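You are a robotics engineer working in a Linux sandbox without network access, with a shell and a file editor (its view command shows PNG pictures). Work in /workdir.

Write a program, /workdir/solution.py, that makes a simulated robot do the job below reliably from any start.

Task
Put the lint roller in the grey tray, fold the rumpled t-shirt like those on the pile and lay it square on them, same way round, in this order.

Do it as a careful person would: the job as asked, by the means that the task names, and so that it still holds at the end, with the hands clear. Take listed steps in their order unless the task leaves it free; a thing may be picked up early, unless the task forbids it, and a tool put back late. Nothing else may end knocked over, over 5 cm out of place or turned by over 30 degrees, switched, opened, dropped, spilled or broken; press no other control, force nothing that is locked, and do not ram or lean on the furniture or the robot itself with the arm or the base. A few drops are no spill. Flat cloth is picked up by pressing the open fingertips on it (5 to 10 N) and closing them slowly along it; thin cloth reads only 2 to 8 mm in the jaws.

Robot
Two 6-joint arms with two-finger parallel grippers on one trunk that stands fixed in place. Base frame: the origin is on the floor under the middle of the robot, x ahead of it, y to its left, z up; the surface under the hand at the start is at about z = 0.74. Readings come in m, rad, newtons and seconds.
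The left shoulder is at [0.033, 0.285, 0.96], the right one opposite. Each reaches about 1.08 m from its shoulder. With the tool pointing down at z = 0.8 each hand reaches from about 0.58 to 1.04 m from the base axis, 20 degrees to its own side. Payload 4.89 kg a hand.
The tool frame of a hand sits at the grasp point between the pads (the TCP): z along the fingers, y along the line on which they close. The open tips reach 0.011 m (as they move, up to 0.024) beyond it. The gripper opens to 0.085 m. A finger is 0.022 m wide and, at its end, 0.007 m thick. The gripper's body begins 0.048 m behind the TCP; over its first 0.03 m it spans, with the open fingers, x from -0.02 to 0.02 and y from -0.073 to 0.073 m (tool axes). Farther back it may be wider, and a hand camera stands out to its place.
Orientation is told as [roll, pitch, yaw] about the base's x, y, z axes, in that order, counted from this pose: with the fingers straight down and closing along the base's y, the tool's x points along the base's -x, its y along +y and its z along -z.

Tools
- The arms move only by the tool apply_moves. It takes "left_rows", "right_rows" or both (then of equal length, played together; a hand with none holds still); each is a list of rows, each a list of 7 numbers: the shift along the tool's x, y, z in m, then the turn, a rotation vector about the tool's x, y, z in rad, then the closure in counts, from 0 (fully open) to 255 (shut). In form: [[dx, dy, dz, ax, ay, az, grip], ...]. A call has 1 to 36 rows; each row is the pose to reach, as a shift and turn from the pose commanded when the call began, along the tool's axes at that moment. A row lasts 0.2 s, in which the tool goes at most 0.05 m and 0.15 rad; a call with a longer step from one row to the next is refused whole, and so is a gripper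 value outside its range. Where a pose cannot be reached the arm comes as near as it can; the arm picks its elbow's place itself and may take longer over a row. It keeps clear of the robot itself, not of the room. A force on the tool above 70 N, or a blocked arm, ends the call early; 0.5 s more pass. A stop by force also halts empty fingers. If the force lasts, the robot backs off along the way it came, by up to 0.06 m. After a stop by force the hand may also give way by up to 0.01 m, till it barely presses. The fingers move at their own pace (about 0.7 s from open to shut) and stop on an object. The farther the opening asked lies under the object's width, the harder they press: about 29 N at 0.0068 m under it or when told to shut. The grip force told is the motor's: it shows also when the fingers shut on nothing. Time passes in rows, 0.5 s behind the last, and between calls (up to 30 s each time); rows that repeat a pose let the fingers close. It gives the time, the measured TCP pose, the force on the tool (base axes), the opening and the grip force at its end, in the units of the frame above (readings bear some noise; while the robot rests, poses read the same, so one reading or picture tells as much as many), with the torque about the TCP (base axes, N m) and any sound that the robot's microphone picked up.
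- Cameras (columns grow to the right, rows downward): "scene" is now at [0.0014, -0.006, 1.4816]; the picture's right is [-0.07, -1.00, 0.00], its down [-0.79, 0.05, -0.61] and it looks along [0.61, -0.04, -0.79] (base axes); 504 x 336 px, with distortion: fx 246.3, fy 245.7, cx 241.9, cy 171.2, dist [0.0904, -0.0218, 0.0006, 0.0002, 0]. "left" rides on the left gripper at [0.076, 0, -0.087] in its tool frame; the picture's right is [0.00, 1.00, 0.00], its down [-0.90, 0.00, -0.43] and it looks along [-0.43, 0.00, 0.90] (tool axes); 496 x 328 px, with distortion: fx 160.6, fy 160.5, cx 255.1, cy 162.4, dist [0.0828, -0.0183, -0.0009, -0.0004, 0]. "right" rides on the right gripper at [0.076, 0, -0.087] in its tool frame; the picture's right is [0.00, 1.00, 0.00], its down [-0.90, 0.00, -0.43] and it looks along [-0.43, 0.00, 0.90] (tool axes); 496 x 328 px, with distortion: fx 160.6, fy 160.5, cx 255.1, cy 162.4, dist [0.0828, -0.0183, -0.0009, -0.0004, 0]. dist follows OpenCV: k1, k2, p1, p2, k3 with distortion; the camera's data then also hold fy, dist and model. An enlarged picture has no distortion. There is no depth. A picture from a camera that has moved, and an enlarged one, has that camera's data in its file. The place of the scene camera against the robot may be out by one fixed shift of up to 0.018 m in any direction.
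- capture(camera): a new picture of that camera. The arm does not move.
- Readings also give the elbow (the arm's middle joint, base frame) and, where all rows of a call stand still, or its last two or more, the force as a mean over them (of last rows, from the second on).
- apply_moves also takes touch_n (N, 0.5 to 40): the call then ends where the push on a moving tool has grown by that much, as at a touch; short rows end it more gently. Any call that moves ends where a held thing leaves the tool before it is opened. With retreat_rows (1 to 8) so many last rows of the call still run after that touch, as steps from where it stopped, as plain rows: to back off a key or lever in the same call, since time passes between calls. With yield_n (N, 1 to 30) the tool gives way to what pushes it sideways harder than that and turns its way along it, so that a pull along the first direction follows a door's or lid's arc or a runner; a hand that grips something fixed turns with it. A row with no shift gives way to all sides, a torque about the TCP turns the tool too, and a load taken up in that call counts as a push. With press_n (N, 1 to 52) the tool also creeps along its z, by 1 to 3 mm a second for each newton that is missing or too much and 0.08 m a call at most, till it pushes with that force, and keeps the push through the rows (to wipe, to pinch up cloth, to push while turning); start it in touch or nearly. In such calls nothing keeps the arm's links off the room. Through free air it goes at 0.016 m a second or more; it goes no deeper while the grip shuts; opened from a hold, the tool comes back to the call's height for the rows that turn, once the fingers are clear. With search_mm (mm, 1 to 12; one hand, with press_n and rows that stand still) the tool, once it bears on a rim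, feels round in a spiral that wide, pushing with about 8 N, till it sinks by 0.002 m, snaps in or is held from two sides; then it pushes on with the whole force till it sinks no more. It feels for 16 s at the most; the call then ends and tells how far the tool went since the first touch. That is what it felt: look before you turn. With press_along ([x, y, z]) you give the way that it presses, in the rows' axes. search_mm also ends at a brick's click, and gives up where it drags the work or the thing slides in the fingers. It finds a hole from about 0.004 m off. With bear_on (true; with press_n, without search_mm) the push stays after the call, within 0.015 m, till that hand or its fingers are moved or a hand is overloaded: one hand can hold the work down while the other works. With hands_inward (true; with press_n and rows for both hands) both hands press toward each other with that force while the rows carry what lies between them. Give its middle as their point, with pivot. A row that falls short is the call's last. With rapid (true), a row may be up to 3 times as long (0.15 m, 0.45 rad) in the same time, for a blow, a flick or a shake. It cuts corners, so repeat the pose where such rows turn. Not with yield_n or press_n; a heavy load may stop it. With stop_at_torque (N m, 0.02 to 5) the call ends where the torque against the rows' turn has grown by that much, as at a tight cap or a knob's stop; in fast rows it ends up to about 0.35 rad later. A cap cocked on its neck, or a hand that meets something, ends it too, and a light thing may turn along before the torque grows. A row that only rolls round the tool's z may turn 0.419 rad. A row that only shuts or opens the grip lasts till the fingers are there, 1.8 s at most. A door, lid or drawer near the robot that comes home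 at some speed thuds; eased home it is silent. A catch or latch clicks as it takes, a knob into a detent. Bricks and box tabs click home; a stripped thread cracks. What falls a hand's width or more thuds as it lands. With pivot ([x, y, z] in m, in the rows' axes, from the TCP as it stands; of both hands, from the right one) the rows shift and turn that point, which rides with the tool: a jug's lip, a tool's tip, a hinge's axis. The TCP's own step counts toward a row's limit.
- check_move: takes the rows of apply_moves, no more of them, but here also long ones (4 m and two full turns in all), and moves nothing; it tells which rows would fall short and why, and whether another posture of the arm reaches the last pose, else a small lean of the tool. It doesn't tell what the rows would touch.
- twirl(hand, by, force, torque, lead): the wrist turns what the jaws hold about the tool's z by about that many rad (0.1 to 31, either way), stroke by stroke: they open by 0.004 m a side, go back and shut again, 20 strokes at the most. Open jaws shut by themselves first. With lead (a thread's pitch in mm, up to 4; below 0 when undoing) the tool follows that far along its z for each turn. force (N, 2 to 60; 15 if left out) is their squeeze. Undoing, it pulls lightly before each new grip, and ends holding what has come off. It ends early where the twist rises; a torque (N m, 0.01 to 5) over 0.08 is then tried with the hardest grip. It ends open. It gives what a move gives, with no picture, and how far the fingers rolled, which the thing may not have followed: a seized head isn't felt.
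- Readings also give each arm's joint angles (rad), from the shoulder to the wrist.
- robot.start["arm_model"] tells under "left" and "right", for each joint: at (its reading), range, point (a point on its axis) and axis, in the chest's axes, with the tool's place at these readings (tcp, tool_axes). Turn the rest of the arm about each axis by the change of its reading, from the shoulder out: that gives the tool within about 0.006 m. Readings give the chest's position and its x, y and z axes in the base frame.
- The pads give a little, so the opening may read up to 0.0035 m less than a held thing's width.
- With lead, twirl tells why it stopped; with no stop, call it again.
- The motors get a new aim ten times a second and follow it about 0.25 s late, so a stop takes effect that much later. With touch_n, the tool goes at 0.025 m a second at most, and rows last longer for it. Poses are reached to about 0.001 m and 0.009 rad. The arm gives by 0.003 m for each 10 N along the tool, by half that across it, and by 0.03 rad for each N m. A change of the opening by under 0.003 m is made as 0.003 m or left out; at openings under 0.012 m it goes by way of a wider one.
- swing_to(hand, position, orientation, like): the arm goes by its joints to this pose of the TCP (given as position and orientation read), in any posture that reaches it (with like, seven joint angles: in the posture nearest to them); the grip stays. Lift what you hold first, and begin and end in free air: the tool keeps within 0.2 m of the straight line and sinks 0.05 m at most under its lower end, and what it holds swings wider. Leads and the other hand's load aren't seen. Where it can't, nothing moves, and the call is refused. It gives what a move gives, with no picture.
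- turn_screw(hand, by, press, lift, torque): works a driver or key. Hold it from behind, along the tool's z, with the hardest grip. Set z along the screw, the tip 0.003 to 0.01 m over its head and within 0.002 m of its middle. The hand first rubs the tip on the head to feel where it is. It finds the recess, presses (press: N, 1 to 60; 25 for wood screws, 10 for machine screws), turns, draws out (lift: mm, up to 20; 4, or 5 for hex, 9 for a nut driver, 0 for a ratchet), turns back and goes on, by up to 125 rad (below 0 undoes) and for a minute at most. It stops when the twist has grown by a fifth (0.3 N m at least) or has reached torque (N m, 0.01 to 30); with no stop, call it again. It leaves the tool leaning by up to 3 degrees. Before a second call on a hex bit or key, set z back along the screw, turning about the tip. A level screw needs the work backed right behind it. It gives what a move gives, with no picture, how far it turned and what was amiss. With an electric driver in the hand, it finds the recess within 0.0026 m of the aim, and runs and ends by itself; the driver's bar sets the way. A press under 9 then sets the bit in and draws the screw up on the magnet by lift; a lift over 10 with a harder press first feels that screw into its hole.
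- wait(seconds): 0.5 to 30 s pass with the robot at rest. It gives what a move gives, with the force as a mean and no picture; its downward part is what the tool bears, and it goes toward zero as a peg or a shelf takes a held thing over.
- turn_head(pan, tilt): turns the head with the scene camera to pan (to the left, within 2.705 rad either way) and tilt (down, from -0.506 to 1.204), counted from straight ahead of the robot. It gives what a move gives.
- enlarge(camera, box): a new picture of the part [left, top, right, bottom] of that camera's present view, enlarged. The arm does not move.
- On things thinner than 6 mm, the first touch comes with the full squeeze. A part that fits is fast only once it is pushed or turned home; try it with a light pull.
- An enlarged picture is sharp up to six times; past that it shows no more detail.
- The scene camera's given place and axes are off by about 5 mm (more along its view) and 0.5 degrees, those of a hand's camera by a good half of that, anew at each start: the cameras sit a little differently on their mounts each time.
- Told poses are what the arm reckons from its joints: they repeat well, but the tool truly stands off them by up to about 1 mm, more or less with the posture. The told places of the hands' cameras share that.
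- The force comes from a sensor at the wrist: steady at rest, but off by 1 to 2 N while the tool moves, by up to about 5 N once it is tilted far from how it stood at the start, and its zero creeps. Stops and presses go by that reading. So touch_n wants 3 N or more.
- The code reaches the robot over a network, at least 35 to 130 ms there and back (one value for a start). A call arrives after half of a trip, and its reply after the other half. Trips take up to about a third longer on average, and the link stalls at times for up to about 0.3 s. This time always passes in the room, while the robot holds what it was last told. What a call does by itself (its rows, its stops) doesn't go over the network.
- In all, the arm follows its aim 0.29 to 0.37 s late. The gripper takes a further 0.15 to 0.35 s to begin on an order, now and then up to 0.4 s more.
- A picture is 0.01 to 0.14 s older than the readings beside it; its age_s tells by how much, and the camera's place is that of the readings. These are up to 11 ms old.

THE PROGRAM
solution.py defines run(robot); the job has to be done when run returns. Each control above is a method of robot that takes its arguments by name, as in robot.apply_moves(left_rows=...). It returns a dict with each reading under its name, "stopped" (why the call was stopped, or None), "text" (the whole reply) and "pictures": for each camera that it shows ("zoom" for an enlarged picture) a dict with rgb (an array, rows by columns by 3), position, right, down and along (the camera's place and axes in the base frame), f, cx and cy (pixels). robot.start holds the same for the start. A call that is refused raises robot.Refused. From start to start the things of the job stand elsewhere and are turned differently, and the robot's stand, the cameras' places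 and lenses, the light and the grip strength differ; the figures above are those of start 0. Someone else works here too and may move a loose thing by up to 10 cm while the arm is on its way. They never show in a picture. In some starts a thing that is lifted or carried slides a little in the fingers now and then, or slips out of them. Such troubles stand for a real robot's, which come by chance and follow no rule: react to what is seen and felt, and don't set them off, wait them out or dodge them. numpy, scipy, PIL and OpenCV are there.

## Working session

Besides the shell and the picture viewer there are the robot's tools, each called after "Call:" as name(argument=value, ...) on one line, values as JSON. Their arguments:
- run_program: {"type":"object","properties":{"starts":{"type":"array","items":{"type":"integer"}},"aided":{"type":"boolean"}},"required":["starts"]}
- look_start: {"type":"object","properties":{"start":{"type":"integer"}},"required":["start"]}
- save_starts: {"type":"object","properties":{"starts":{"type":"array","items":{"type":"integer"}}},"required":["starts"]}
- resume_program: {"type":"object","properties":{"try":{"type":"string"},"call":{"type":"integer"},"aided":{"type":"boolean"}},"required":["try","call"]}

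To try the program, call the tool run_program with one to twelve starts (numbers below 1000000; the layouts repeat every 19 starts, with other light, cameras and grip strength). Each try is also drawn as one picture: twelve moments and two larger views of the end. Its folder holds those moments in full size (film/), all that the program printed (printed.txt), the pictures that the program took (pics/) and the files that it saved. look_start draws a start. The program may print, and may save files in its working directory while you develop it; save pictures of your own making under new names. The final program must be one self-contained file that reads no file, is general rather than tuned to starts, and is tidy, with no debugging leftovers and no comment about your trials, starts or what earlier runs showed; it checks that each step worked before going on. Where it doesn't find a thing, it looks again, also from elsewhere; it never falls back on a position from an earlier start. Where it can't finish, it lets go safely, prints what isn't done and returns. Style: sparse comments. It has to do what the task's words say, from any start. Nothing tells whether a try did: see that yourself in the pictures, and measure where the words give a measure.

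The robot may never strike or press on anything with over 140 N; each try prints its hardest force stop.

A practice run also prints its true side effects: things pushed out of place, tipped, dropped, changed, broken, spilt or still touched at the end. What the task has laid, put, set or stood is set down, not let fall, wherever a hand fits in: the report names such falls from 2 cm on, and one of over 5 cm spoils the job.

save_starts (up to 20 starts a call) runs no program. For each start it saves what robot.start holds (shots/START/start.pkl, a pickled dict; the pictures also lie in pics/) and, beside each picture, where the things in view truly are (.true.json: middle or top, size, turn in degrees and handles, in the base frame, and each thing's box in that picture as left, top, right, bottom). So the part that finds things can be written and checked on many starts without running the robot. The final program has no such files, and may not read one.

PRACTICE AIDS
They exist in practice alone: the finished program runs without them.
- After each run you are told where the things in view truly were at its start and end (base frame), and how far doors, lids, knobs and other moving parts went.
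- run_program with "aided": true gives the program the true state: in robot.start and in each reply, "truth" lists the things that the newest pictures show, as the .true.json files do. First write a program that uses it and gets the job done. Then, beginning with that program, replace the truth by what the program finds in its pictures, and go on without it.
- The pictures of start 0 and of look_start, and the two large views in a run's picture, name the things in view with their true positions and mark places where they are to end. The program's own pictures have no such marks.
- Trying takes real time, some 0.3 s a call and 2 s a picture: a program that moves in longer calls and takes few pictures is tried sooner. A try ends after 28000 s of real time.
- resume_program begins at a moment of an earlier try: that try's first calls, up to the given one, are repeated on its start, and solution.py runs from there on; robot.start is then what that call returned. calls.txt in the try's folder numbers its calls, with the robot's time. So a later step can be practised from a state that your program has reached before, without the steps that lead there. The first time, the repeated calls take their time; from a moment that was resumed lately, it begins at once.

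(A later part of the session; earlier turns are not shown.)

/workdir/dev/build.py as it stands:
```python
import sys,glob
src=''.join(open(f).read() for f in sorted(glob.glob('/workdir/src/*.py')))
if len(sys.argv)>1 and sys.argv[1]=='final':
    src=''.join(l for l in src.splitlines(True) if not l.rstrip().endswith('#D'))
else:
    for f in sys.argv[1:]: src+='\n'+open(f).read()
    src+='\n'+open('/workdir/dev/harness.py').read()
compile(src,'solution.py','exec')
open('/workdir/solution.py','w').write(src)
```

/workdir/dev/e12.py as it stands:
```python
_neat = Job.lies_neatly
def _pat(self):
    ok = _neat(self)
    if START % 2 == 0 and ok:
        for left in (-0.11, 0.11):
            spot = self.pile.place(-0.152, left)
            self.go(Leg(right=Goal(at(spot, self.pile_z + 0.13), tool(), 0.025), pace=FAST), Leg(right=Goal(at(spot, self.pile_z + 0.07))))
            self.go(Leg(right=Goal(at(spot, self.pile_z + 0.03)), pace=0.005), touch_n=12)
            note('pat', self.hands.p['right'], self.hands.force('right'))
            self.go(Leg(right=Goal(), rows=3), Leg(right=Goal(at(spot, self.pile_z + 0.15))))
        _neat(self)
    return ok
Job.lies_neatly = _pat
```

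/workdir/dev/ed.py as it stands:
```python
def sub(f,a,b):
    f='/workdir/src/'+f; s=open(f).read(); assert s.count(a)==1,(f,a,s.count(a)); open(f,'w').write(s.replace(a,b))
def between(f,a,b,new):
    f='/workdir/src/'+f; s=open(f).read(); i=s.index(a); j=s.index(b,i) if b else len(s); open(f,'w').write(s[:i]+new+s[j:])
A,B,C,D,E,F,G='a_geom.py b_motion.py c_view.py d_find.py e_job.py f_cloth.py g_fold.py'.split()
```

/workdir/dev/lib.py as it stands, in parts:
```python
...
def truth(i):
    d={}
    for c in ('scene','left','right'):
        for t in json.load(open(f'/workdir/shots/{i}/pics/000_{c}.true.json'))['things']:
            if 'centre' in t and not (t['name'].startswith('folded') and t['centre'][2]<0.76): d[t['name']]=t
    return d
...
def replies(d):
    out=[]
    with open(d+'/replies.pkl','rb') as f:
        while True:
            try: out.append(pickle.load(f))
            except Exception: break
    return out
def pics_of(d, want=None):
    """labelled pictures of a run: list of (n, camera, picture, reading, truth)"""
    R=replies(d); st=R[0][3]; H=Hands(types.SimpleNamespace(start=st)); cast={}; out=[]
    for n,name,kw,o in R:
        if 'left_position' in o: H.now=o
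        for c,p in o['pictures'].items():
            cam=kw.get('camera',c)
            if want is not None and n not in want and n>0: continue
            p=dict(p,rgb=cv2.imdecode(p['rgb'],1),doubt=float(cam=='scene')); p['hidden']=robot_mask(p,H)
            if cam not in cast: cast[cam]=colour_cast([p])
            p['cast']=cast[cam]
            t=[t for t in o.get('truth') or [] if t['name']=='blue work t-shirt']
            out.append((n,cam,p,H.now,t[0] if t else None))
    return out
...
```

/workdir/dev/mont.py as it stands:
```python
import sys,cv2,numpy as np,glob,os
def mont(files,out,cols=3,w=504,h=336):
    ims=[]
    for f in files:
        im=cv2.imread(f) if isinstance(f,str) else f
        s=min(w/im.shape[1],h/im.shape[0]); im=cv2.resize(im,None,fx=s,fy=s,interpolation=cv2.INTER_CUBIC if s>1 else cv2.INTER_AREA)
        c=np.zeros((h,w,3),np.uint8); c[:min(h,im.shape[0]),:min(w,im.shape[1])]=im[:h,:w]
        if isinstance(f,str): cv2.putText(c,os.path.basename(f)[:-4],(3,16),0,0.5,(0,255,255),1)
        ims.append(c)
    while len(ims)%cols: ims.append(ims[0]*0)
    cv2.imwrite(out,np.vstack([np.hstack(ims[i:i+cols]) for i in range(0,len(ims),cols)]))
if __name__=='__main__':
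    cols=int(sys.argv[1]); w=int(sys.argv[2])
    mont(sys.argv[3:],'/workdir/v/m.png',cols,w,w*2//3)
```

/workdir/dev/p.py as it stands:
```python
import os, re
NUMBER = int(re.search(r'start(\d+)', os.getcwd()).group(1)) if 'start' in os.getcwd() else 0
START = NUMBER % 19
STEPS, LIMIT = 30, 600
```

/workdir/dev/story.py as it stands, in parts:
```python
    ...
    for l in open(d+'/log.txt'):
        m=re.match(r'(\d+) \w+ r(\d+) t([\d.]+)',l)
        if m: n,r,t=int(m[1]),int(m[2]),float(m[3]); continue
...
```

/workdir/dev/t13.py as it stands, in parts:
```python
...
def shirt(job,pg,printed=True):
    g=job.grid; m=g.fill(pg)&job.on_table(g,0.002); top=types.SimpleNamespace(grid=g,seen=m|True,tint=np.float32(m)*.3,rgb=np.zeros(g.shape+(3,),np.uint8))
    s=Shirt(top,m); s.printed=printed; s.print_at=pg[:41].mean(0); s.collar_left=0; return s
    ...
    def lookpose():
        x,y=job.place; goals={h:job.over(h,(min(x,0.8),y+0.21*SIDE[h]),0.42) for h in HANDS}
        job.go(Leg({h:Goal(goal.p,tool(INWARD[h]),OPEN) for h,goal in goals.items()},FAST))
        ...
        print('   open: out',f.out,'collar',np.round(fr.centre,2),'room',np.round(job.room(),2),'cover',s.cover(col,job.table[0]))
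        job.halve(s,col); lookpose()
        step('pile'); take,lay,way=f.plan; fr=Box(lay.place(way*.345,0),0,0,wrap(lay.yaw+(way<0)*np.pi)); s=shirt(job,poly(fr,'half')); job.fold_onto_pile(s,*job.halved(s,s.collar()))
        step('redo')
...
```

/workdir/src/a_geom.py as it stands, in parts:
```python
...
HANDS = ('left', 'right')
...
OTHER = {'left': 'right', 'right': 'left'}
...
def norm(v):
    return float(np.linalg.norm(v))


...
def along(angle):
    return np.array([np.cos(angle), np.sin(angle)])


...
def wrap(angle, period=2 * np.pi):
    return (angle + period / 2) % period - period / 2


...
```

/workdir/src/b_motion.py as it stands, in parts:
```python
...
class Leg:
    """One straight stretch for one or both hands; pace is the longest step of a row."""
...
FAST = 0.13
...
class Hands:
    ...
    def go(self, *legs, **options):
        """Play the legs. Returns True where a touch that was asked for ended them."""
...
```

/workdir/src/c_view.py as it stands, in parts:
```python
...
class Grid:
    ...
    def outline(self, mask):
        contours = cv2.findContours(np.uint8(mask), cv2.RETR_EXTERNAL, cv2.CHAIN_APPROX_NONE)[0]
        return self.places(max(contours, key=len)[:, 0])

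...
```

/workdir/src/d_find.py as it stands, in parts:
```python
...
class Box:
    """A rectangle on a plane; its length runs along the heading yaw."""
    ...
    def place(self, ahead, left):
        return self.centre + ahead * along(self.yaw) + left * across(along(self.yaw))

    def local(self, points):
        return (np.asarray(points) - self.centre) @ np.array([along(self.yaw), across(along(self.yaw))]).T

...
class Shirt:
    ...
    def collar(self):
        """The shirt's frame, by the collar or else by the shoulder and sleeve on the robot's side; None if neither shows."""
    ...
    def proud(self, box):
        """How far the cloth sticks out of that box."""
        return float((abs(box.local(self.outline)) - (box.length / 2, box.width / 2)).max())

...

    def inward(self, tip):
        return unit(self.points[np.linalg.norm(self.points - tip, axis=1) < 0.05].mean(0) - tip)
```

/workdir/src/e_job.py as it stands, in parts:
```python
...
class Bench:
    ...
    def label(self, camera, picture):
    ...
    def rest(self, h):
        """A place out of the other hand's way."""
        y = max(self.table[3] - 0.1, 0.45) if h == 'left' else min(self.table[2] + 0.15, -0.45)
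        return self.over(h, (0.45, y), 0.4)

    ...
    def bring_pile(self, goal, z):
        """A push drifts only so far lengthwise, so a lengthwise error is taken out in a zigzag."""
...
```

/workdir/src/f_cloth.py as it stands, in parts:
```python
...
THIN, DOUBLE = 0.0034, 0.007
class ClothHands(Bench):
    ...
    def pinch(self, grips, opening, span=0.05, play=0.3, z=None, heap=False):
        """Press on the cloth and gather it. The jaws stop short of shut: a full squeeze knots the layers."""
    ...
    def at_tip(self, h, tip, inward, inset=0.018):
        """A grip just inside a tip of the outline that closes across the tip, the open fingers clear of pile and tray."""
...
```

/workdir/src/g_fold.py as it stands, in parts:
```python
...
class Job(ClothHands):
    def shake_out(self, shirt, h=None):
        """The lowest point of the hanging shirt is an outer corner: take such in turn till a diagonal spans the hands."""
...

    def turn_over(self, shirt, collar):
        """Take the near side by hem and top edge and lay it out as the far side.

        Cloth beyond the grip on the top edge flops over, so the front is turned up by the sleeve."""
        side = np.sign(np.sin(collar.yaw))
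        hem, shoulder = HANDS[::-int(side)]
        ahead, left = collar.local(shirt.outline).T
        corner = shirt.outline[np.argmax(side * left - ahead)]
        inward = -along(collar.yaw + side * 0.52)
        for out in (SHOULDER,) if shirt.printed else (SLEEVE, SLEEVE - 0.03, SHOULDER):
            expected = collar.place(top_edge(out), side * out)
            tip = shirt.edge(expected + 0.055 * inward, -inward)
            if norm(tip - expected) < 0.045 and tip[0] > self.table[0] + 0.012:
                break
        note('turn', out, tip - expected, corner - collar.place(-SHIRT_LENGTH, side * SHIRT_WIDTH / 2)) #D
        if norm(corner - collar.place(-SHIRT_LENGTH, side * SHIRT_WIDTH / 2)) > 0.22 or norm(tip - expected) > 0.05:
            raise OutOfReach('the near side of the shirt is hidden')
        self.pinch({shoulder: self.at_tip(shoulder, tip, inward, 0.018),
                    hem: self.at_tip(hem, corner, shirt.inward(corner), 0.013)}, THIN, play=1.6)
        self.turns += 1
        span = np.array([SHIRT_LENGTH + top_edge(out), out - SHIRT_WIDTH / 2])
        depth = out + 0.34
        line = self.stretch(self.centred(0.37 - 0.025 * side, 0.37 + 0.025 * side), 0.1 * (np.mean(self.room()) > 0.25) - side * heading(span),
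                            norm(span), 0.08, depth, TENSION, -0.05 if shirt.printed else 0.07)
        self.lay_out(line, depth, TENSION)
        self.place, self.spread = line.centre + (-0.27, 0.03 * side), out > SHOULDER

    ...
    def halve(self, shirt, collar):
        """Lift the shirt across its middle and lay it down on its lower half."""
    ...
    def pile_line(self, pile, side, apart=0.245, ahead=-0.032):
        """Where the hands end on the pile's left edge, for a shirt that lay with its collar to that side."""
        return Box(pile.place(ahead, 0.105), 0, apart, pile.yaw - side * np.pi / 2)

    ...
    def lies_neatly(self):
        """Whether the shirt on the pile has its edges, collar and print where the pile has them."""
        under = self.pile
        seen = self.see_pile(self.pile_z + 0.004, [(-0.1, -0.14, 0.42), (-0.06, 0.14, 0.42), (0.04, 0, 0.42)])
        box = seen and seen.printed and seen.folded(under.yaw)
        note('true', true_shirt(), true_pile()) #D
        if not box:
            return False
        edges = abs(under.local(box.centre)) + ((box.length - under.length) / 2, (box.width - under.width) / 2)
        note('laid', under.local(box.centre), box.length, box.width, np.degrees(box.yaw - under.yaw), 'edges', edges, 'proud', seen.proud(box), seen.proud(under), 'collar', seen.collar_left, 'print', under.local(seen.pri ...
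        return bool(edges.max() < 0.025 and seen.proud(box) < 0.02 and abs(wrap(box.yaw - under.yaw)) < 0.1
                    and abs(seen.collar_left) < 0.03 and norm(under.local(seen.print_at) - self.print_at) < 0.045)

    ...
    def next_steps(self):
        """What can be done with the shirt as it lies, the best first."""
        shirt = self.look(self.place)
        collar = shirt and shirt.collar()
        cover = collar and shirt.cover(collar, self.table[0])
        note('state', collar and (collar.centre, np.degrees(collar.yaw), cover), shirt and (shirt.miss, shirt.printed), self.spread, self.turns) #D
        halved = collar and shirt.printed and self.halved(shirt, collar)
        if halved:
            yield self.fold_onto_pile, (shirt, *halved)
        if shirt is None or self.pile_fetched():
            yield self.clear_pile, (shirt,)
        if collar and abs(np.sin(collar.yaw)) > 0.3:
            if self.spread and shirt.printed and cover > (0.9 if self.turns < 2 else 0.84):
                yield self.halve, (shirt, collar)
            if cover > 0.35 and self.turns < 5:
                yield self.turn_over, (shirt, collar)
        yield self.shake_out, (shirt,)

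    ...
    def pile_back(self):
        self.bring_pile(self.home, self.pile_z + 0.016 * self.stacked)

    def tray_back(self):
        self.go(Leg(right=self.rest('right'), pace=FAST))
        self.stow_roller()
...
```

```bash
cd /workdir && ls runs/020_start197 runs/020_start197/film | head -60; grep -E "^# (true|laid|halved|open)" runs/020_start{193,195,197,207}/log.txt | cut -c1-700
```

```text
runs/020_start197:
calls.txt
d003_survey.png
d009_pile.png
d011_tray.png
d023_tray.png
d030_tray.png
d033_top.png
d044_top.png
d054_top.png
d076_top.png
d095_top.png
d116_top.png
d130_top.png
d134_pile.png
d141_pile.png
d160_pile.png
d167_pile.png
d170_tray.png
d177_tray.png
film
film.png
log.txt
pics
printed.txt
replies.pkl
solution.py

runs/020_start197/film:
00_0s.png
01_28s.png
02_46s.png
03_73s.png
04_92s.png
05_116s.png
06_134s.png
07_165s.png
08_191s.png
09_227s.png
10_259s.png
11_304s.png
runs/020_start193/log.txt:# halved [0.700 -0.200] [-134.1 -177.8] 0.396 0.006 [0.000 0.000] [-0.132 -0.108]
runs/020_start193/log.txt:# halved [0.698 -0.251] [-93.46 -90.41] 0.641 0.002 [0.231 0.208] [-0.182 0.043]
runs/020_start193/log.txt:# open [0.227 -0.230] [-0.184 0.034] [-0.624 -0.643 -0.660]
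runs/020_start193/log.txt:# halved [0.643 -0.020] [-88.42 -90.44] 0.365 0.001 [0.231 0.253] [-0.198 0.021]
runs/020_start193/log.txt:# true {name:blue work t-shirt, centre:[0.636 -0.257 0.791], corners:[[0.477 -0.369 0.806] [0.798 -0.410 0.796] [0.813 -0.122 0.789] [0.489 -0.107 0.796]], top_z:0.824, own_corners:[[0.752 -0.194 0.794] [0.744 -0.303 0.783] [0.703 -0.230 0.780] [0.672 -0.294 0.793]], lies_open:0.300, neck:[0.822 -0.258 0.781]} [[[0.655 -0.249 0.769] -94] [[0.671 -0.257 0.749] -95]]
runs/020_start193/log.txt:# laid [0.003 -0.006] 0.365 0.289 -0.480 edges [0.010 0.014] proud 0.006 0.018 collar 0.010 print [-0.010 0.030] 72.44
runs/020_start195/log.txt:# halved [0.654 0.145] [137.6 181] 0.485 0.001 [0.000 0.000] [-0.124 0.159]
runs/020_start195/log.txt:# halved [0.733 0.225] [96.07 91.72] 0.646 0.001 [0.243 0.223] [-0.191 0.017]
runs/020_start195/log.txt:# open [0.244 -0.217] [-0.190 0.025] [-0.659 -0.646 -0.630]
runs/020_start195/log.txt:# halved [0.699 -0.095] [-88.6 -88.09] 0.365 0.001 [0.251 0.221] [-0.192 0.039]
runs/020_start195/log.txt:# true {name:blue work t-shirt, centre:[0.709 -0.288 0.791], corners:[[0.543 -0.153 0.794] [0.584 -0.447 0.805] [0.871 -0.418 0.797] [0.883 -0.140 0.794]], top_z:0.832, own_corners:[[0.838 -0.248 0.782] [0.833 -0.319 0.781] [0.742 -0.261 0.780] [0.786 -0.337 0.796]], lies_open:0.290, neck:[0.894 -0.287 0.781]} [[[0.731 -0.279 0.769] -89] [[0.746 -0.279 0.749] -90]]
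runs/020_start195/log.txt:# laid [0.001 -0.007] 0.356 0.295 -0.047 edges [0.005 0.019] proud 0.014 0.033 collar -0.006 print [-0.008 0.039] 70.72
runs/020_start197/log.txt:# halved [0.739 0.309] [126.6 181.7] 0.424 0.005 [0.000 0.000] [-0.065 0.157]
runs/020_start197/log.txt:# halved [0.707 0.364] [96.13 89.56] 0.643 0.004 [0.167 0.254] [-0.196 0.016]
runs/020_start197/log.txt:# open [0.248 -0.220] [-0.194 0.031] [-0.654 -0.648 -0.644]
runs/020_start197/log.txt:# halved [0.649 0.052] [-87.9 -87.86] 0.352 0.001 [0.260 0.224] [-0.192 0.037]
runs/020_start197/log.txt:# true {name:blue work t-shirt, centre:[0.657 -0.178 0.792], corners:[[0.471 -0.086 0.794] [0.534 -0.328 0.795] [0.835 -0.270 0.794] [0.782 -0.003 0.791]], top_z:0.826, own_corners:[[0.795 -0.123 0.782] [0.800 -0.194 0.781] [0.678 -0.147 0.780] [0.745 -0.211 0.789]], lies_open:0.280, neck:[0.831 -0.147 0.781]} [[[0.662 -0.166 0.769] -78] [[0.674 -0.161 0.749] -80]]
runs/020_start197/log.txt:# laid [0.006 -0.007] 0.357 0.284 -0.490 edges [0.010 0.014] proud 0.005 0.019 collar -0.007 print [-0.009 0.032] 69.32
runs/020_start207/log.txt:# halved [0.627 0.186] [139.4 181.4] 0.456 0.005 [0.000 0.000] [-0.124 0.146]
runs/020_start207/log.txt:# halved [0.697 0.276] [92.43 89.79] 0.652 0.001 [0.242 0.233] [-0.183 0.026]
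runs/020_start207/log.txt:# open [0.248 -0.227] [-0.183 0.030] [-0.660 -0.651 -0.642]
runs/020_start207/log.txt:# halved [0.631 -0.053] [-88.62 -90.32] 0.353 0.001 [0.237 0.238] [-0.195 0.031]
runs/020_start207/log.txt:# true {name:blue work t-shirt, centre:[0.585 -0.249 0.792], corners:[[0.422 -0.119 0.787] [0.431 -0.366 0.807] [0.746 -0.385 0.786] [0.751 -0.106 0.791]], top_z:0.823, own_corners:[[0.734 -0.213 0.786] [0.735 -0.287 0.781] [0.611 -0.217 0.780] [0.641 -0.300 0.788]], lies_open:0.280, neck:[0.764 -0.240 0.781]} [[[0.606 -0.241 0.769] -90] [[0.621 -0.242 0.749] -91]]
runs/020_start207/log.txt:# laid [-0.002 -0.003] 0.351 0.281 -0.660 edges [0.003 0.008] proud 0.004 0.012 collar 0.002 print [-0.020 0.035] 69.44
```

View /workdir/runs/020_start197/film.png

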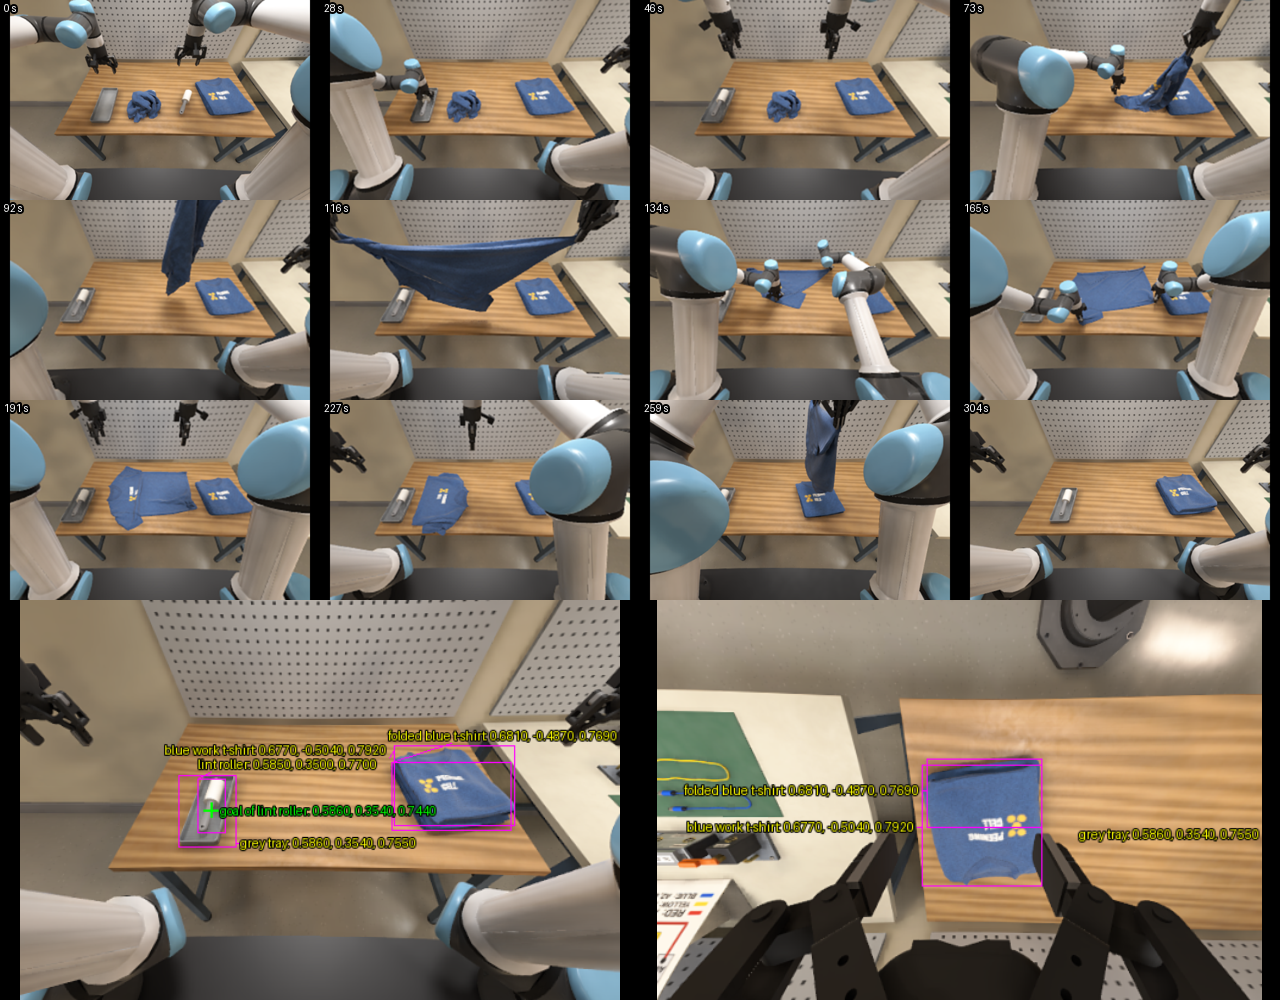

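```bash
cd /workdir && python3 - <<'E'
exec(open('/workdir/dev/ed.py').read())
sub(G,'''    def turn_over(self, shirt, collar):''','''    def turn_round(self, shirt, collar):
        """The hand on the collar's side takes the hem, so that the shirt comes to lie the other way round."""
        h, corner = HANDS[int(np.sin(collar.yaw) < 0)], shirt.near_corner(collar)
        self.go(Leg({OTHER[h]: self.rest(OTHER[h])}, FAST))
        self.pinch({h: self.at_tip(h, corner, shirt.inward(corner))}, THIN, play=1.6)
        self.shake_out(shirt, h)

    def turn_over(self, shirt, collar):''')
sub(G,'''        ahead, left = collar.local(shirt.outline).T
        corner = shirt.outline[np.argmax(side * left - ahead)]
        inward = -along(collar.yaw + side * 0.52)
''','''        corner, inward = shirt.near_corner(collar), -along(collar.yaw + side * 0.52)
''')
sub(D,'''    def inward(self, tip):''','''    def near_corner(self, collar):
        """The hem's corner on the robot's side."""
        ahead, left = collar.local(self.outline).T
        return self.outline[np.argmax(np.sign(np.sin(collar.yaw)) * left - ahead)]

    def inward(self, tip):''')
sub(G,'''                yield self.halve, (shirt, collar)
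''','''                yield self.halve, (shirt, collar)
                yield self.turn_round, (shirt, collar)
''')
sub(G,"pile.place(ahead, 0.105)","pile.place(ahead, 0.108)")
sub(G,'''        return bool(edges.max() < 0.025 and seen.proud(box) < 0.02 and abs(wrap(box.yaw - under.yaw)) < 0.1
                    and abs(seen.collar_left) < 0.03 and norm(under.local(seen.print_at) - self.print_at) < 0.045)''',
'''        size = abs(np.array([box.length - under.length, box.width - under.width]))
        return bool(max(*edges, *size) < 0.022 and seen.proud(box) < 0.012 and abs(wrap(box.yaw - under.yaw)) < 0.08
                    and abs(seen.collar_left) < 0.025 and norm(under.local(seen.print_at) - self.print_at) < 0.04)''')
sub(G,'''        self.bring_pile(self.home, self.pile_z + 0.016 * self.stacked)
''','''        self.bring_pile(self.home, self.pile_z + 0.016 * self.stacked)
        if max(self.pile.length - self.home.length, self.pile.width - self.home.width) > 0.035:
            print('Not done: the pile does not lie square')
''')
E
sed -i 's/if START % 2 == 0 and ok:/if ok:/' dev/e12.py
python3 dev/build.py dev/p.py; python3 - <<'E'
s=open('/workdir/dev/t13.py').read()
s=s.replace("        job.halve(s,col); lookpose()\n","""        try: job.halve(s,col); lookpose()
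        except OutOfReach:
            print('   turn round'); job.turn_round(s,col); continue
""")
open('/workdir/dev/t13.py','w').write(s)
E
(python3 dev/t13.py 1 2 9 6 2>&1 | cut -c1-250); cat dev/t15.py
```

```text
===== 1 -1
   first: line [ 1.06 -0.12] sleeve [0.64 0.02] near 0.57
   open: out 0.28 collar [ 0.82 -0.46] room [-0.55  0.26] cover 1.0
   turn round
===== 1 1
   first: line [ 1.06 -0.12] sleeve [ 0.64 -0.26] near 0.57
   open: out 0.28 collar [0.78 0.24] room [-0.55  0.26] cover 1.0
# halve [array([ 0.59626888, -0.09669657]), array([ 0.97626881, -0.09645992])] 90.036 [0.775 0.215] -90.0 1.0
# goal [ 0.762 -0.321] 0.96
# push 0.1 -0.212 0.18 0.056
# push 0.274 -0.212 0.0 0.085
# push 0.374 0.212 0.0 0.085
   pile [0. 0.]
clock 236 134 [('room', 0), ('shake', 127), ('turn', 26), ('halve', 25), ('pile', 45), ('redo', 0), ('home', 13)] cpu 5.0
===== 2 -1
# push 0.035 -0.03 0.0 0.085
   first: line [0.91 0.32] sleeve [0.47 0.35] near 0.42
   open: out 0.28 collar [ 0.71 -0.06] room [-0.06  0.81] cover 1.0
# halve [array([0.47345508, 0.2521876 ]), array([0.87150594, 0.29162755])] -84.341 [0.7   0.325] -90.0 1.0
# goal [ 0.672 -0.203] 0.32
# push 0.035 0.03 0.0 0.085
   pile [0. 0.]
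clock 214 128 [('room', 8), ('shake', 125), ('turn', 25), ('halve', 20), ('pile', 27), ('redo', 0), ('home', 9)] cpu 3.2
===== 2 1
# push 0.035 -0.03 0.0 0.085
   first: line [0.91 0.32] sleeve [0.54 0.08] near 0.42
   open: out 0.28 collar [0.69 0.63] room [-0.06  0.81] cover 1.0
# halve [array([0.5255258 , 0.27674408]), array([0.92357536, 0.31619721])] -84.34 [0.7   0.056] -90.0 -1.0
   CLEAR halve -0.006 [0.92 0.32 0.95] [0.53 0.28 0.95]
# goal [ 0.672 -0.203] 0.96
# push 0.035 0.03 0.0 0.085
   pile [0. 0.]
clock 214 128 [('room', 8), ('shake', 125), ('turn', 26), ('halve', 20), ('pile', 27), ('redo', 0), ('home', 9)] cpu 3.3
===== 9 -1
# push 0.068 -0.03 0.0 0.085
   first: line [0.87 0.37] sleeve [0.43 0.39] near 0.37
   open: out 0.28 collar [ 0.68 -0.01] room [-0.01  0.86] cover 1.0
# halve [array([0.44270041, 0.30113197]), array([0.84053923, 0.34265627])] -84.041 [0.65  0.375] -90.0 1.0
# goal [ 0.645 -0.153] 0.32
# push 0.068 0.03 0.0 0.085
   pile [0. 0.]
clock 213 128 [('room', 8), ('shake', 124), ('turn', 24), ('halve', 20), ('pile', 27), ('redo', 0), ('home', 9)] cpu 3.5
===== 9 1
# push 0.068 -0.03 0.0 0.085
   first: line [0.87 0.37] sleeve [0.51 0.13] near 0.37
   open: out 0.28 collar [0.64 0.68] room [-0.01  0.86] cover 1.0
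# halve [array([0.47541326, 0.32658907]), array([0.87336177, 0.36704872])] -84.195 [0.65  0.046] -90.0 -1.0
# goal [ 0.645 -0.153] 0.64
# push 0.068 0.03 0.0 0.085
   pile [0. 0.]
clock 213 128 [('room', 8), ('shake', 124), ('turn', 25), ('halve', 19), ('pile', 27), ('redo', 0), ('home', 9)] cpu 3.4
===== 6 -1
   first: line [0.82 0.  ] sleeve [0.4  0.14] near 0.22
   open: out 0.28 collar [ 0.59 -0.37] room [-0.41  0.41] cover 1.0
# halve [array([ 0.38772803, -0.03413202]), array([ 0.78772616, -0.03290775])] -89.825 [0.6   0.247] -90.0 1.0
# goal [ 0.456 -0.288] 0.332
# push 0.26 0.03 0.0 0.085
# push 0.26 -0.03 0.0 0.085
   pile [0. 0.]
clock 217 128 [('room', 0), ('shake', 125), ('turn', 25), ('halve', 19), ('pile', 37), ('redo', 0), ('home', 11)] cpu 3.6
===== 6 1
   first: line [0.82 0.  ] sleeve [ 0.4  -0.14] near 0.22
   open: out 0.28 collar [0.59 0.37] room [-0.41  0.41] cover 1.0
# halve [array([0.38718119, 0.03285539]), array([0.78717894, 0.03419517])] 90.192 [0.55  0.026] 90.0 1.0
# goal [ 0.456 -0.208] 0.36
# push 0.34 0.03 0.0 0.085
# push 0.34 -0.03 0.0 0.085
   pile [0. 0.]
clock 219 128 [('room', 0), ('shake', 125), ('turn', 25), ('halve', 20), ('pile', 37), ('redo', 0), ('home', 12)] cpu 3.3
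"""replay the recorded replies of a run to the present code, as long as the calls agree"""
exec(open('/workdir/dev/lib.py').read()); exec(open('/workdir/dev/p.py').read())
import traceback as _tb
class Stop(BaseException): pass
class Fake:
    class Refused(Exception): pass
    def __init__(s,d): s.R=replies(d); s.start=s.dec(s.R.pop(0)[3])
    def dec(s,o): return dict(o,pictures={c:dict(p,rgb=cv2.imdecode(p['rgb'],1)) for c,p in o['pictures'].items()})
    def __getattr__(s,name):
        def call(**kw):
            if not s.R: raise Stop
            n,nm,k,o=s.R.pop(0)
            if nm!=name or k.get('camera')!=kw.get('camera'): print('differs at',n,nm,name); raise Stop
            return s.dec(o)
        return call
for d in sys.argv[1:]:
    print(d)
    try: run(Fake(d))
    except Stop: pass
```

```bash
cd /workdir && cat dev/lib.py && cat > dev/t25.py <<'E'
"""redo lies_neatly on recorded zooms"""
exec(open('/workdir/dev/lib.py').read()); exec(open('/workdir/dev/p.py').read())
import re
def dec(o): return dict(o,pictures={c:dict(p,rgb=cv2.imdecode(p['rgb'],1)) for c,p in o['pictures'].items()})
for d in sys.argv[1:]:
    R=replies(d); n=0; pile=None
    for l in open(d+'/log.txt'):
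        m=re.match(r'(\d+) \w+ r',l)
        if m: n=int(m[1])
        if l.startswith('# pile ['):
            w=[float(x) for x in re.findall(r'-?[\d.]+',l)[:8]]; pile=Box(w[:2],w[2],w[3],np.radians(w[4])); pz=w[5]; pa=np.array(w[6:8])
        if l.startswith('# laid'):
            Z=[r for r in R if r[1]=='enlarge' and r[0]<=n+1][-3:]
            job=Job(types.SimpleNamespace(start=dec(R[0][3]))); job.pile=pile; job.pile_z=pz; job.print_at=pa; job.table=(0.1,1.4,-1.2,1.2)
            caps=[r for r in R if r[1]=='capture' and r[2]['camera']=='right']
            job.hands.now=caps[0][3]; job.cast={}; job.label('right',dec(caps[0][3])['pictures']['right'])
            job.go=lambda *a,**k:None; job.picture=lambda c:None; job.over=lambda *a:None
            def enl(*a):
                r=Z.pop(0); job.hands.now=[x for x in R if x[0]<r[0] and 'left_position' in x[3]][-1][3]; return job.label('right',dec(r[3])['pictures']['zoom'])
            job.enlarged=enl
            print(d,l.strip()); print(job.lies_neatly())
E
python3 dev/t25.py runs/020_start{193,195,197,207} 2>&1 | cut -c1-400
```

```text
import pickle,time,types,glob,sys,json,os
sys.path.insert(0,'/workdir/dev')
from mont import mont
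for f in sorted(glob.glob('/workdir/src/*.py')): exec(compile(open(f).read(),f,'exec'))
def start(i): return pickle.load(open(f'/workdir/shots/{i}/start.pkl','rb'))
def truth(i):
    d={}
    for c in ('scene','left','right'):
        for t in json.load(open(f'/workdir/shots/{i}/pics/000_{c}.true.json'))['things']:
            if 'centre' in t and not (t['name'].startswith('folded') and t['centre'][2]<0.76): d[t['name']]=t
    return d
def show(im):
    return np.ascontiguousarray(im[::-1,::-1,::-1] if im.ndim==3 else np.dstack([np.uint8(im[::-1,::-1])*(255 if im.dtype==bool else 1)]*3))
def note(*a): print('#',*[np.round(x,3) if isinstance(x,(float,np.ndarray,np.floating)) else x for x in a])
def save(*a,**k): pass
def keep(*a,**k): pass
def replies(d):
    out=[]
    with open(d+'/replies.pkl','rb') as f:
        while True:
            try: out.append(pickle.load(f))
            except Exception: break
    return out
def pics_of(d, want=None):
    """labelled pictures of a run: list of (n, camera, picture, reading, truth)"""
    R=replies(d); st=R[0][3]; H=Hands(types.SimpleNamespace(start=st)); cast={}; out=[]
    for n,name,kw,o in R:
        if 'left_position' in o: H.now=o
        for c,p in o['pictures'].items():
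            cam=kw.get('camera',c)
            if want is not None and n not in want and n>0: continue
            p=dict(p,rgb=cv2.imdecode(p['rgb'],1),doubt=float(cam=='scene')); p['hidden']=robot_mask(p,H)
            if cam not in cast: cast[cam]=colour_cast([p])
            p['cast']=cast[cam]
            t=[t for t in o.get('truth') or [] if t['name']=='blue work t-shirt']
            out.append((n,cam,p,H.now,t[0] if t else None))
    return out
def true_pile(): return None
def true_shirt(): return None
Traceback (most recent call last):
  File "/workdir/dev/t25.py", line 16, in <module>
    job.hands.now=caps[0][3]; job.cast={}; job.label('right',dec(caps[0][3])['pictures']['right'])
                                           ~~~~~~~~~^^^^^^^^^^^^^^^^^^^^^^^^^^^^^^^^^^^^^^^^^^^^^^
  File "/workdir/src/e_job.py", line 26, in label
    picture['hidden'] = robot_mask(picture, self.hands)
                        ~~~~~~~~~~^^^^^^^^^^^^^^^^^^^^^
  File "/workdir/src/c_view.py", line 78, in robot_mask
    p, R = hands.pose(h)
           ~~~~~~~~~~^^^
  File "/workdir/src/b_motion.py", line 38, in pose
    turn = Rotation.from_euler('xyz', self.now[h + '_orientation']).as_matrix()
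                                      ~~~~~~~~^^^^^^^^^^^^^^^^^^^^
KeyError: 'left_orientation'
```

```bash
cd /workdir && sed -i "s/job.hands.now=caps\[0\]\[3\]; job.cast={}/job.hands.now=[x for x in R if x[0]<caps[0][0] and 'left_position' in x[3]][-1][3]; job.cast={}/" dev/t25.py && python3 dev/t25.py runs/020_start{193,195,197,207} 2>&1 | cut -c1-400
```

```text
runs/020_start193 # laid [0.003 -0.006] 0.365 0.289 -0.480 edges [0.010 0.014] proud 0.006 0.018 collar 0.010 print [-0.010 0.030] 72.44
# true None None
# laid [-0.001 -0.   ] 0.346 0.267 -0.029 edges [-0.002 -0.002] proud 0.004 0.002 collar -0.0 print [-0.018  0.029] 70.48
True
runs/020_start195 # laid [0.001 -0.007] 0.356 0.295 -0.047 edges [0.005 0.019] proud 0.014 0.033 collar -0.006 print [-0.008 0.039] 70.72
# true None None
# laid [-0.001  0.   ] 0.343 0.266 -0.062 edges [-0.002 -0.002] proud 0.004 0.002 collar 0.0 print [-0.019  0.03 ] 70.64
True
runs/020_start197 # laid [0.006 -0.007] 0.357 0.284 -0.490 edges [0.010 0.014] proud 0.005 0.019 collar -0.007 print [-0.009 0.032] 69.32
# true None None
# laid [-0.001  0.   ] 0.344 0.265 -0.029 edges [-0.001 -0.002] proud 0.004 0.002 collar 0.0 print [-0.019  0.03 ] 71.24
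True
runs/020_start207 # laid [-0.002 -0.003] 0.351 0.281 -0.660 edges [0.003 0.008] proud 0.004 0.012 collar 0.002 print [-0.020 0.035] 69.44
# true None None
# laid [-0.001  0.   ] 0.343 0.266 0.01 edges [-0.001 -0.002] proud 0.004 0.002 collar -0.0 print [-0.019  0.031] 72.56
True
```

```bash
cd /workdir && sed -i "s/r\[0\]<=n+1/r[0]<=n+2/" dev/t25.py && python3 dev/t25.py runs/020_start{193,195,197,207} 2>&1 | cut -c1-400; python3 - <<'E'
exec(open('/workdir/dev/lib.py').read())
print([(r[0],r[1],r[2].get('camera')) for r in replies('/workdir/runs/020_start197')][145:165])
E
```

```text
runs/020_start193 # laid [0.003 -0.006] 0.365 0.289 -0.480 edges [0.010 0.014] proud 0.006 0.018 collar 0.010 print [-0.010 0.030] 72.44
# true None None
# laid [ 0.003 -0.006] 0.365 0.289 -0.497 edges [0.01  0.014] proud 0.006 0.018 collar 0.01 print [-0.01  0.03] 72.44
True
runs/020_start195 # laid [0.001 -0.007] 0.356 0.295 -0.047 edges [0.005 0.019] proud 0.014 0.033 collar -0.006 print [-0.008 0.039] 70.72
# true None None
# laid [ 0.001 -0.007] 0.356 0.295 -0.035 edges [0.004 0.019] proud 0.014 0.033 collar -0.007 print [-0.009  0.039] 70.08
False
runs/020_start197 # laid [0.006 -0.007] 0.357 0.284 -0.490 edges [0.010 0.014] proud 0.005 0.019 collar -0.007 print [-0.009 0.032] 69.32
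# true None None
# laid [ 0.006 -0.007] 0.358 0.284 -0.432 edges [0.01  0.014] proud 0.005 0.019 collar -0.007 print [-0.009  0.032] 69.4
True
runs/020_start207 # laid [-0.002 -0.003] 0.351 0.281 -0.660 edges [0.003 0.008] proud 0.004 0.012 collar 0.002 print [-0.020 0.035] 69.44
# true None None
# laid [-0.002 -0.003] 0.351 0.281 -0.681 edges [0.003 0.008] proud 0.004 0.012 collar 0.003 print [-0.02   0.035] 69.24
True
[(145, 'apply_moves', None), (146, 'apply_moves', None), (147, 'apply_moves', None), (148, 'capture', 'scene'), (149, 'apply_moves', None), (150, 'apply_moves', None), (151, 'apply_moves', None), (152, 'apply_moves', None), (153, 'capture', 'right'), (154, 'enlarge', 'right'), (155, 'apply_moves', None), (156, 'capture', 'right'), (157, 'enlarge', 'right'), (158, 'apply_moves', None), (159, 'capture', 'right'), (160, 'enlarge', 'right'), (161, 'apply_moves', None), (162, 'apply_moves', None), (163, 'apply_moves', None), (164, 'apply_moves', None)]
```

```bash
cd /workdir && grep -n "WIDER\|LONGER" runs/020_start197/solution.py; grep -n "def folding" -A8 runs/020_start197/solution.py; python3 - <<'E'
import json
for t in json.load(open('/workdir/shots/5/pics/000_scene.true.json'))['things']: print(t)
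E
```

```text
1394:        side, length = np.sign(np.sin(collar.yaw)), self.home.length + LONGER
1430:        taut, last = Box(line.centre, 0, line.width + STRETCH, line.yaw), 0.29 + 2 * (self.home.width - 0.275) + WIDER
1619:LONGER, WIDER, SPREAD = -0.014, 0.0, 0.2
1427:    def folding(self, line, side):
1428-        """Legs that lay the hanging flap, the body over it, and that over the short flap."""
1429-        height, turn = self.pile_z - self.z, dict.fromkeys(HANDS, side * np.pi / 2)
1430-        taut, last = Box(line.centre, 0, line.width + STRETCH, line.yaw), 0.29 + 2 * (self.home.width - 0.275) + WIDER
1431-        path = [(taut, last - 0.235, 0.53, 0.048), (taut, last - 0.22, 0.505, 0.048), (taut, last, 0.285, 0.035),
1432-                (taut, 0.02, 0.061, 0.035), (taut, 0, 0.048, 0.02), (line, 0, 0.038, 0.02)]
1433-        return [self.abreast(box, side * ahead, height + up, pace, turn) for box, ahead, up, pace in path]
1434-
1435-    def pile_lean(self, pile, side):
{'name': 'lint roller', 'centre': [0.789, -0.33, 0.766], 'size': [0.217, 0.051, 0.051], 'yaw': -22.0, 'tilt': 0, 'foot_top_z': [0.74, 0.791], 'handles': [[0.737, -0.309, 0.766]], 'box': [273, 129, 284, 161]}
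{'name': 'grey tray', 'top': [0.635, 0.2, 0.744], 'size': [0.28, 0.1], 'yaw': 0.0}
{'name': 'blue work t-shirt', 'centre': [0.665, -0.124, 0.781], 'corners': [[0.556, -0.028, 0.752], [0.606, -0.221, 0.769], [0.793, -0.184, 0.742], [0.731, -0.024, 0.751]], 'top_z': 0.881, 'own_corners': [[0.56, -0.028, 0.742], [0.673, -0.107, 0.741], [0.555, -0.158, 0.743], [0.635, -0.023, 0.741]], 'lies_open': 0.13, 'neck': [0.789, -0.19, 0.749], 'box': [216, 146, 267, 192]}
{'name': 'grey tray', 'centre': [0.635, 0.2, 0.755], 'size': [0.3, 0.12, 0.03], 'yaw': 0.0, 'tilt': 0, 'foot_top_z': [0.74, 0.77], 'box': [155, 157, 188, 215]}
```

```bash
cd /workdir && python3 - <<'E'
exec(open('/workdir/dev/lib.py').read())
for i in range(19):
    T=truth(i)
    if 'folded blue t-shirt' in T: print(i,T['folded blue t-shirt']); break
E
python3 dev/build.py dev/p.py dev/e12.py && cat dev/e12.py
```

```text
0 {'name': 'folded blue t-shirt', 'centre': [0.617, -0.577, 0.769], 'size': [0.286, 0.372, 0.02], 'yaw': -92.0, 'tilt': 0, 'foot_top_z': [0.76, 0.779], 'box': [65, 95, 221, 231]}
_neat = Job.lies_neatly
def _pat(self):
    ok = _neat(self)
    if ok:
        for left in (-0.11, 0.11):
            spot = self.pile.place(-0.152, left)
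            self.go(Leg(right=Goal(at(spot, self.pile_z + 0.13), tool(), 0.025), pace=FAST), Leg(right=Goal(at(spot, self.pile_z + 0.07))))
            self.go(Leg(right=Goal(at(spot, self.pile_z + 0.03)), pace=0.005), touch_n=12)
            note('pat', self.hands.p['right'], self.hands.force('right'))
            self.go(Leg(right=Goal(), rows=3), Leg(right=Goal(at(spot, self.pile_z + 0.15))))
        _neat(self)
    return ok
Job.lies_neatly = _pat
```

```bash
cd /workdir && sed -i 's/STEPS, LIMIT = 30, 600/STEPS, LIMIT = 30, 680/' dev/p.py && python3 dev/build.py dev/p.py dev/e12.py && rm -rf old/src_022 && cp -r src old/src_022 && python3 -m pyflakes solution.py 2>/dev/null | head
```

```text
(no output)
```

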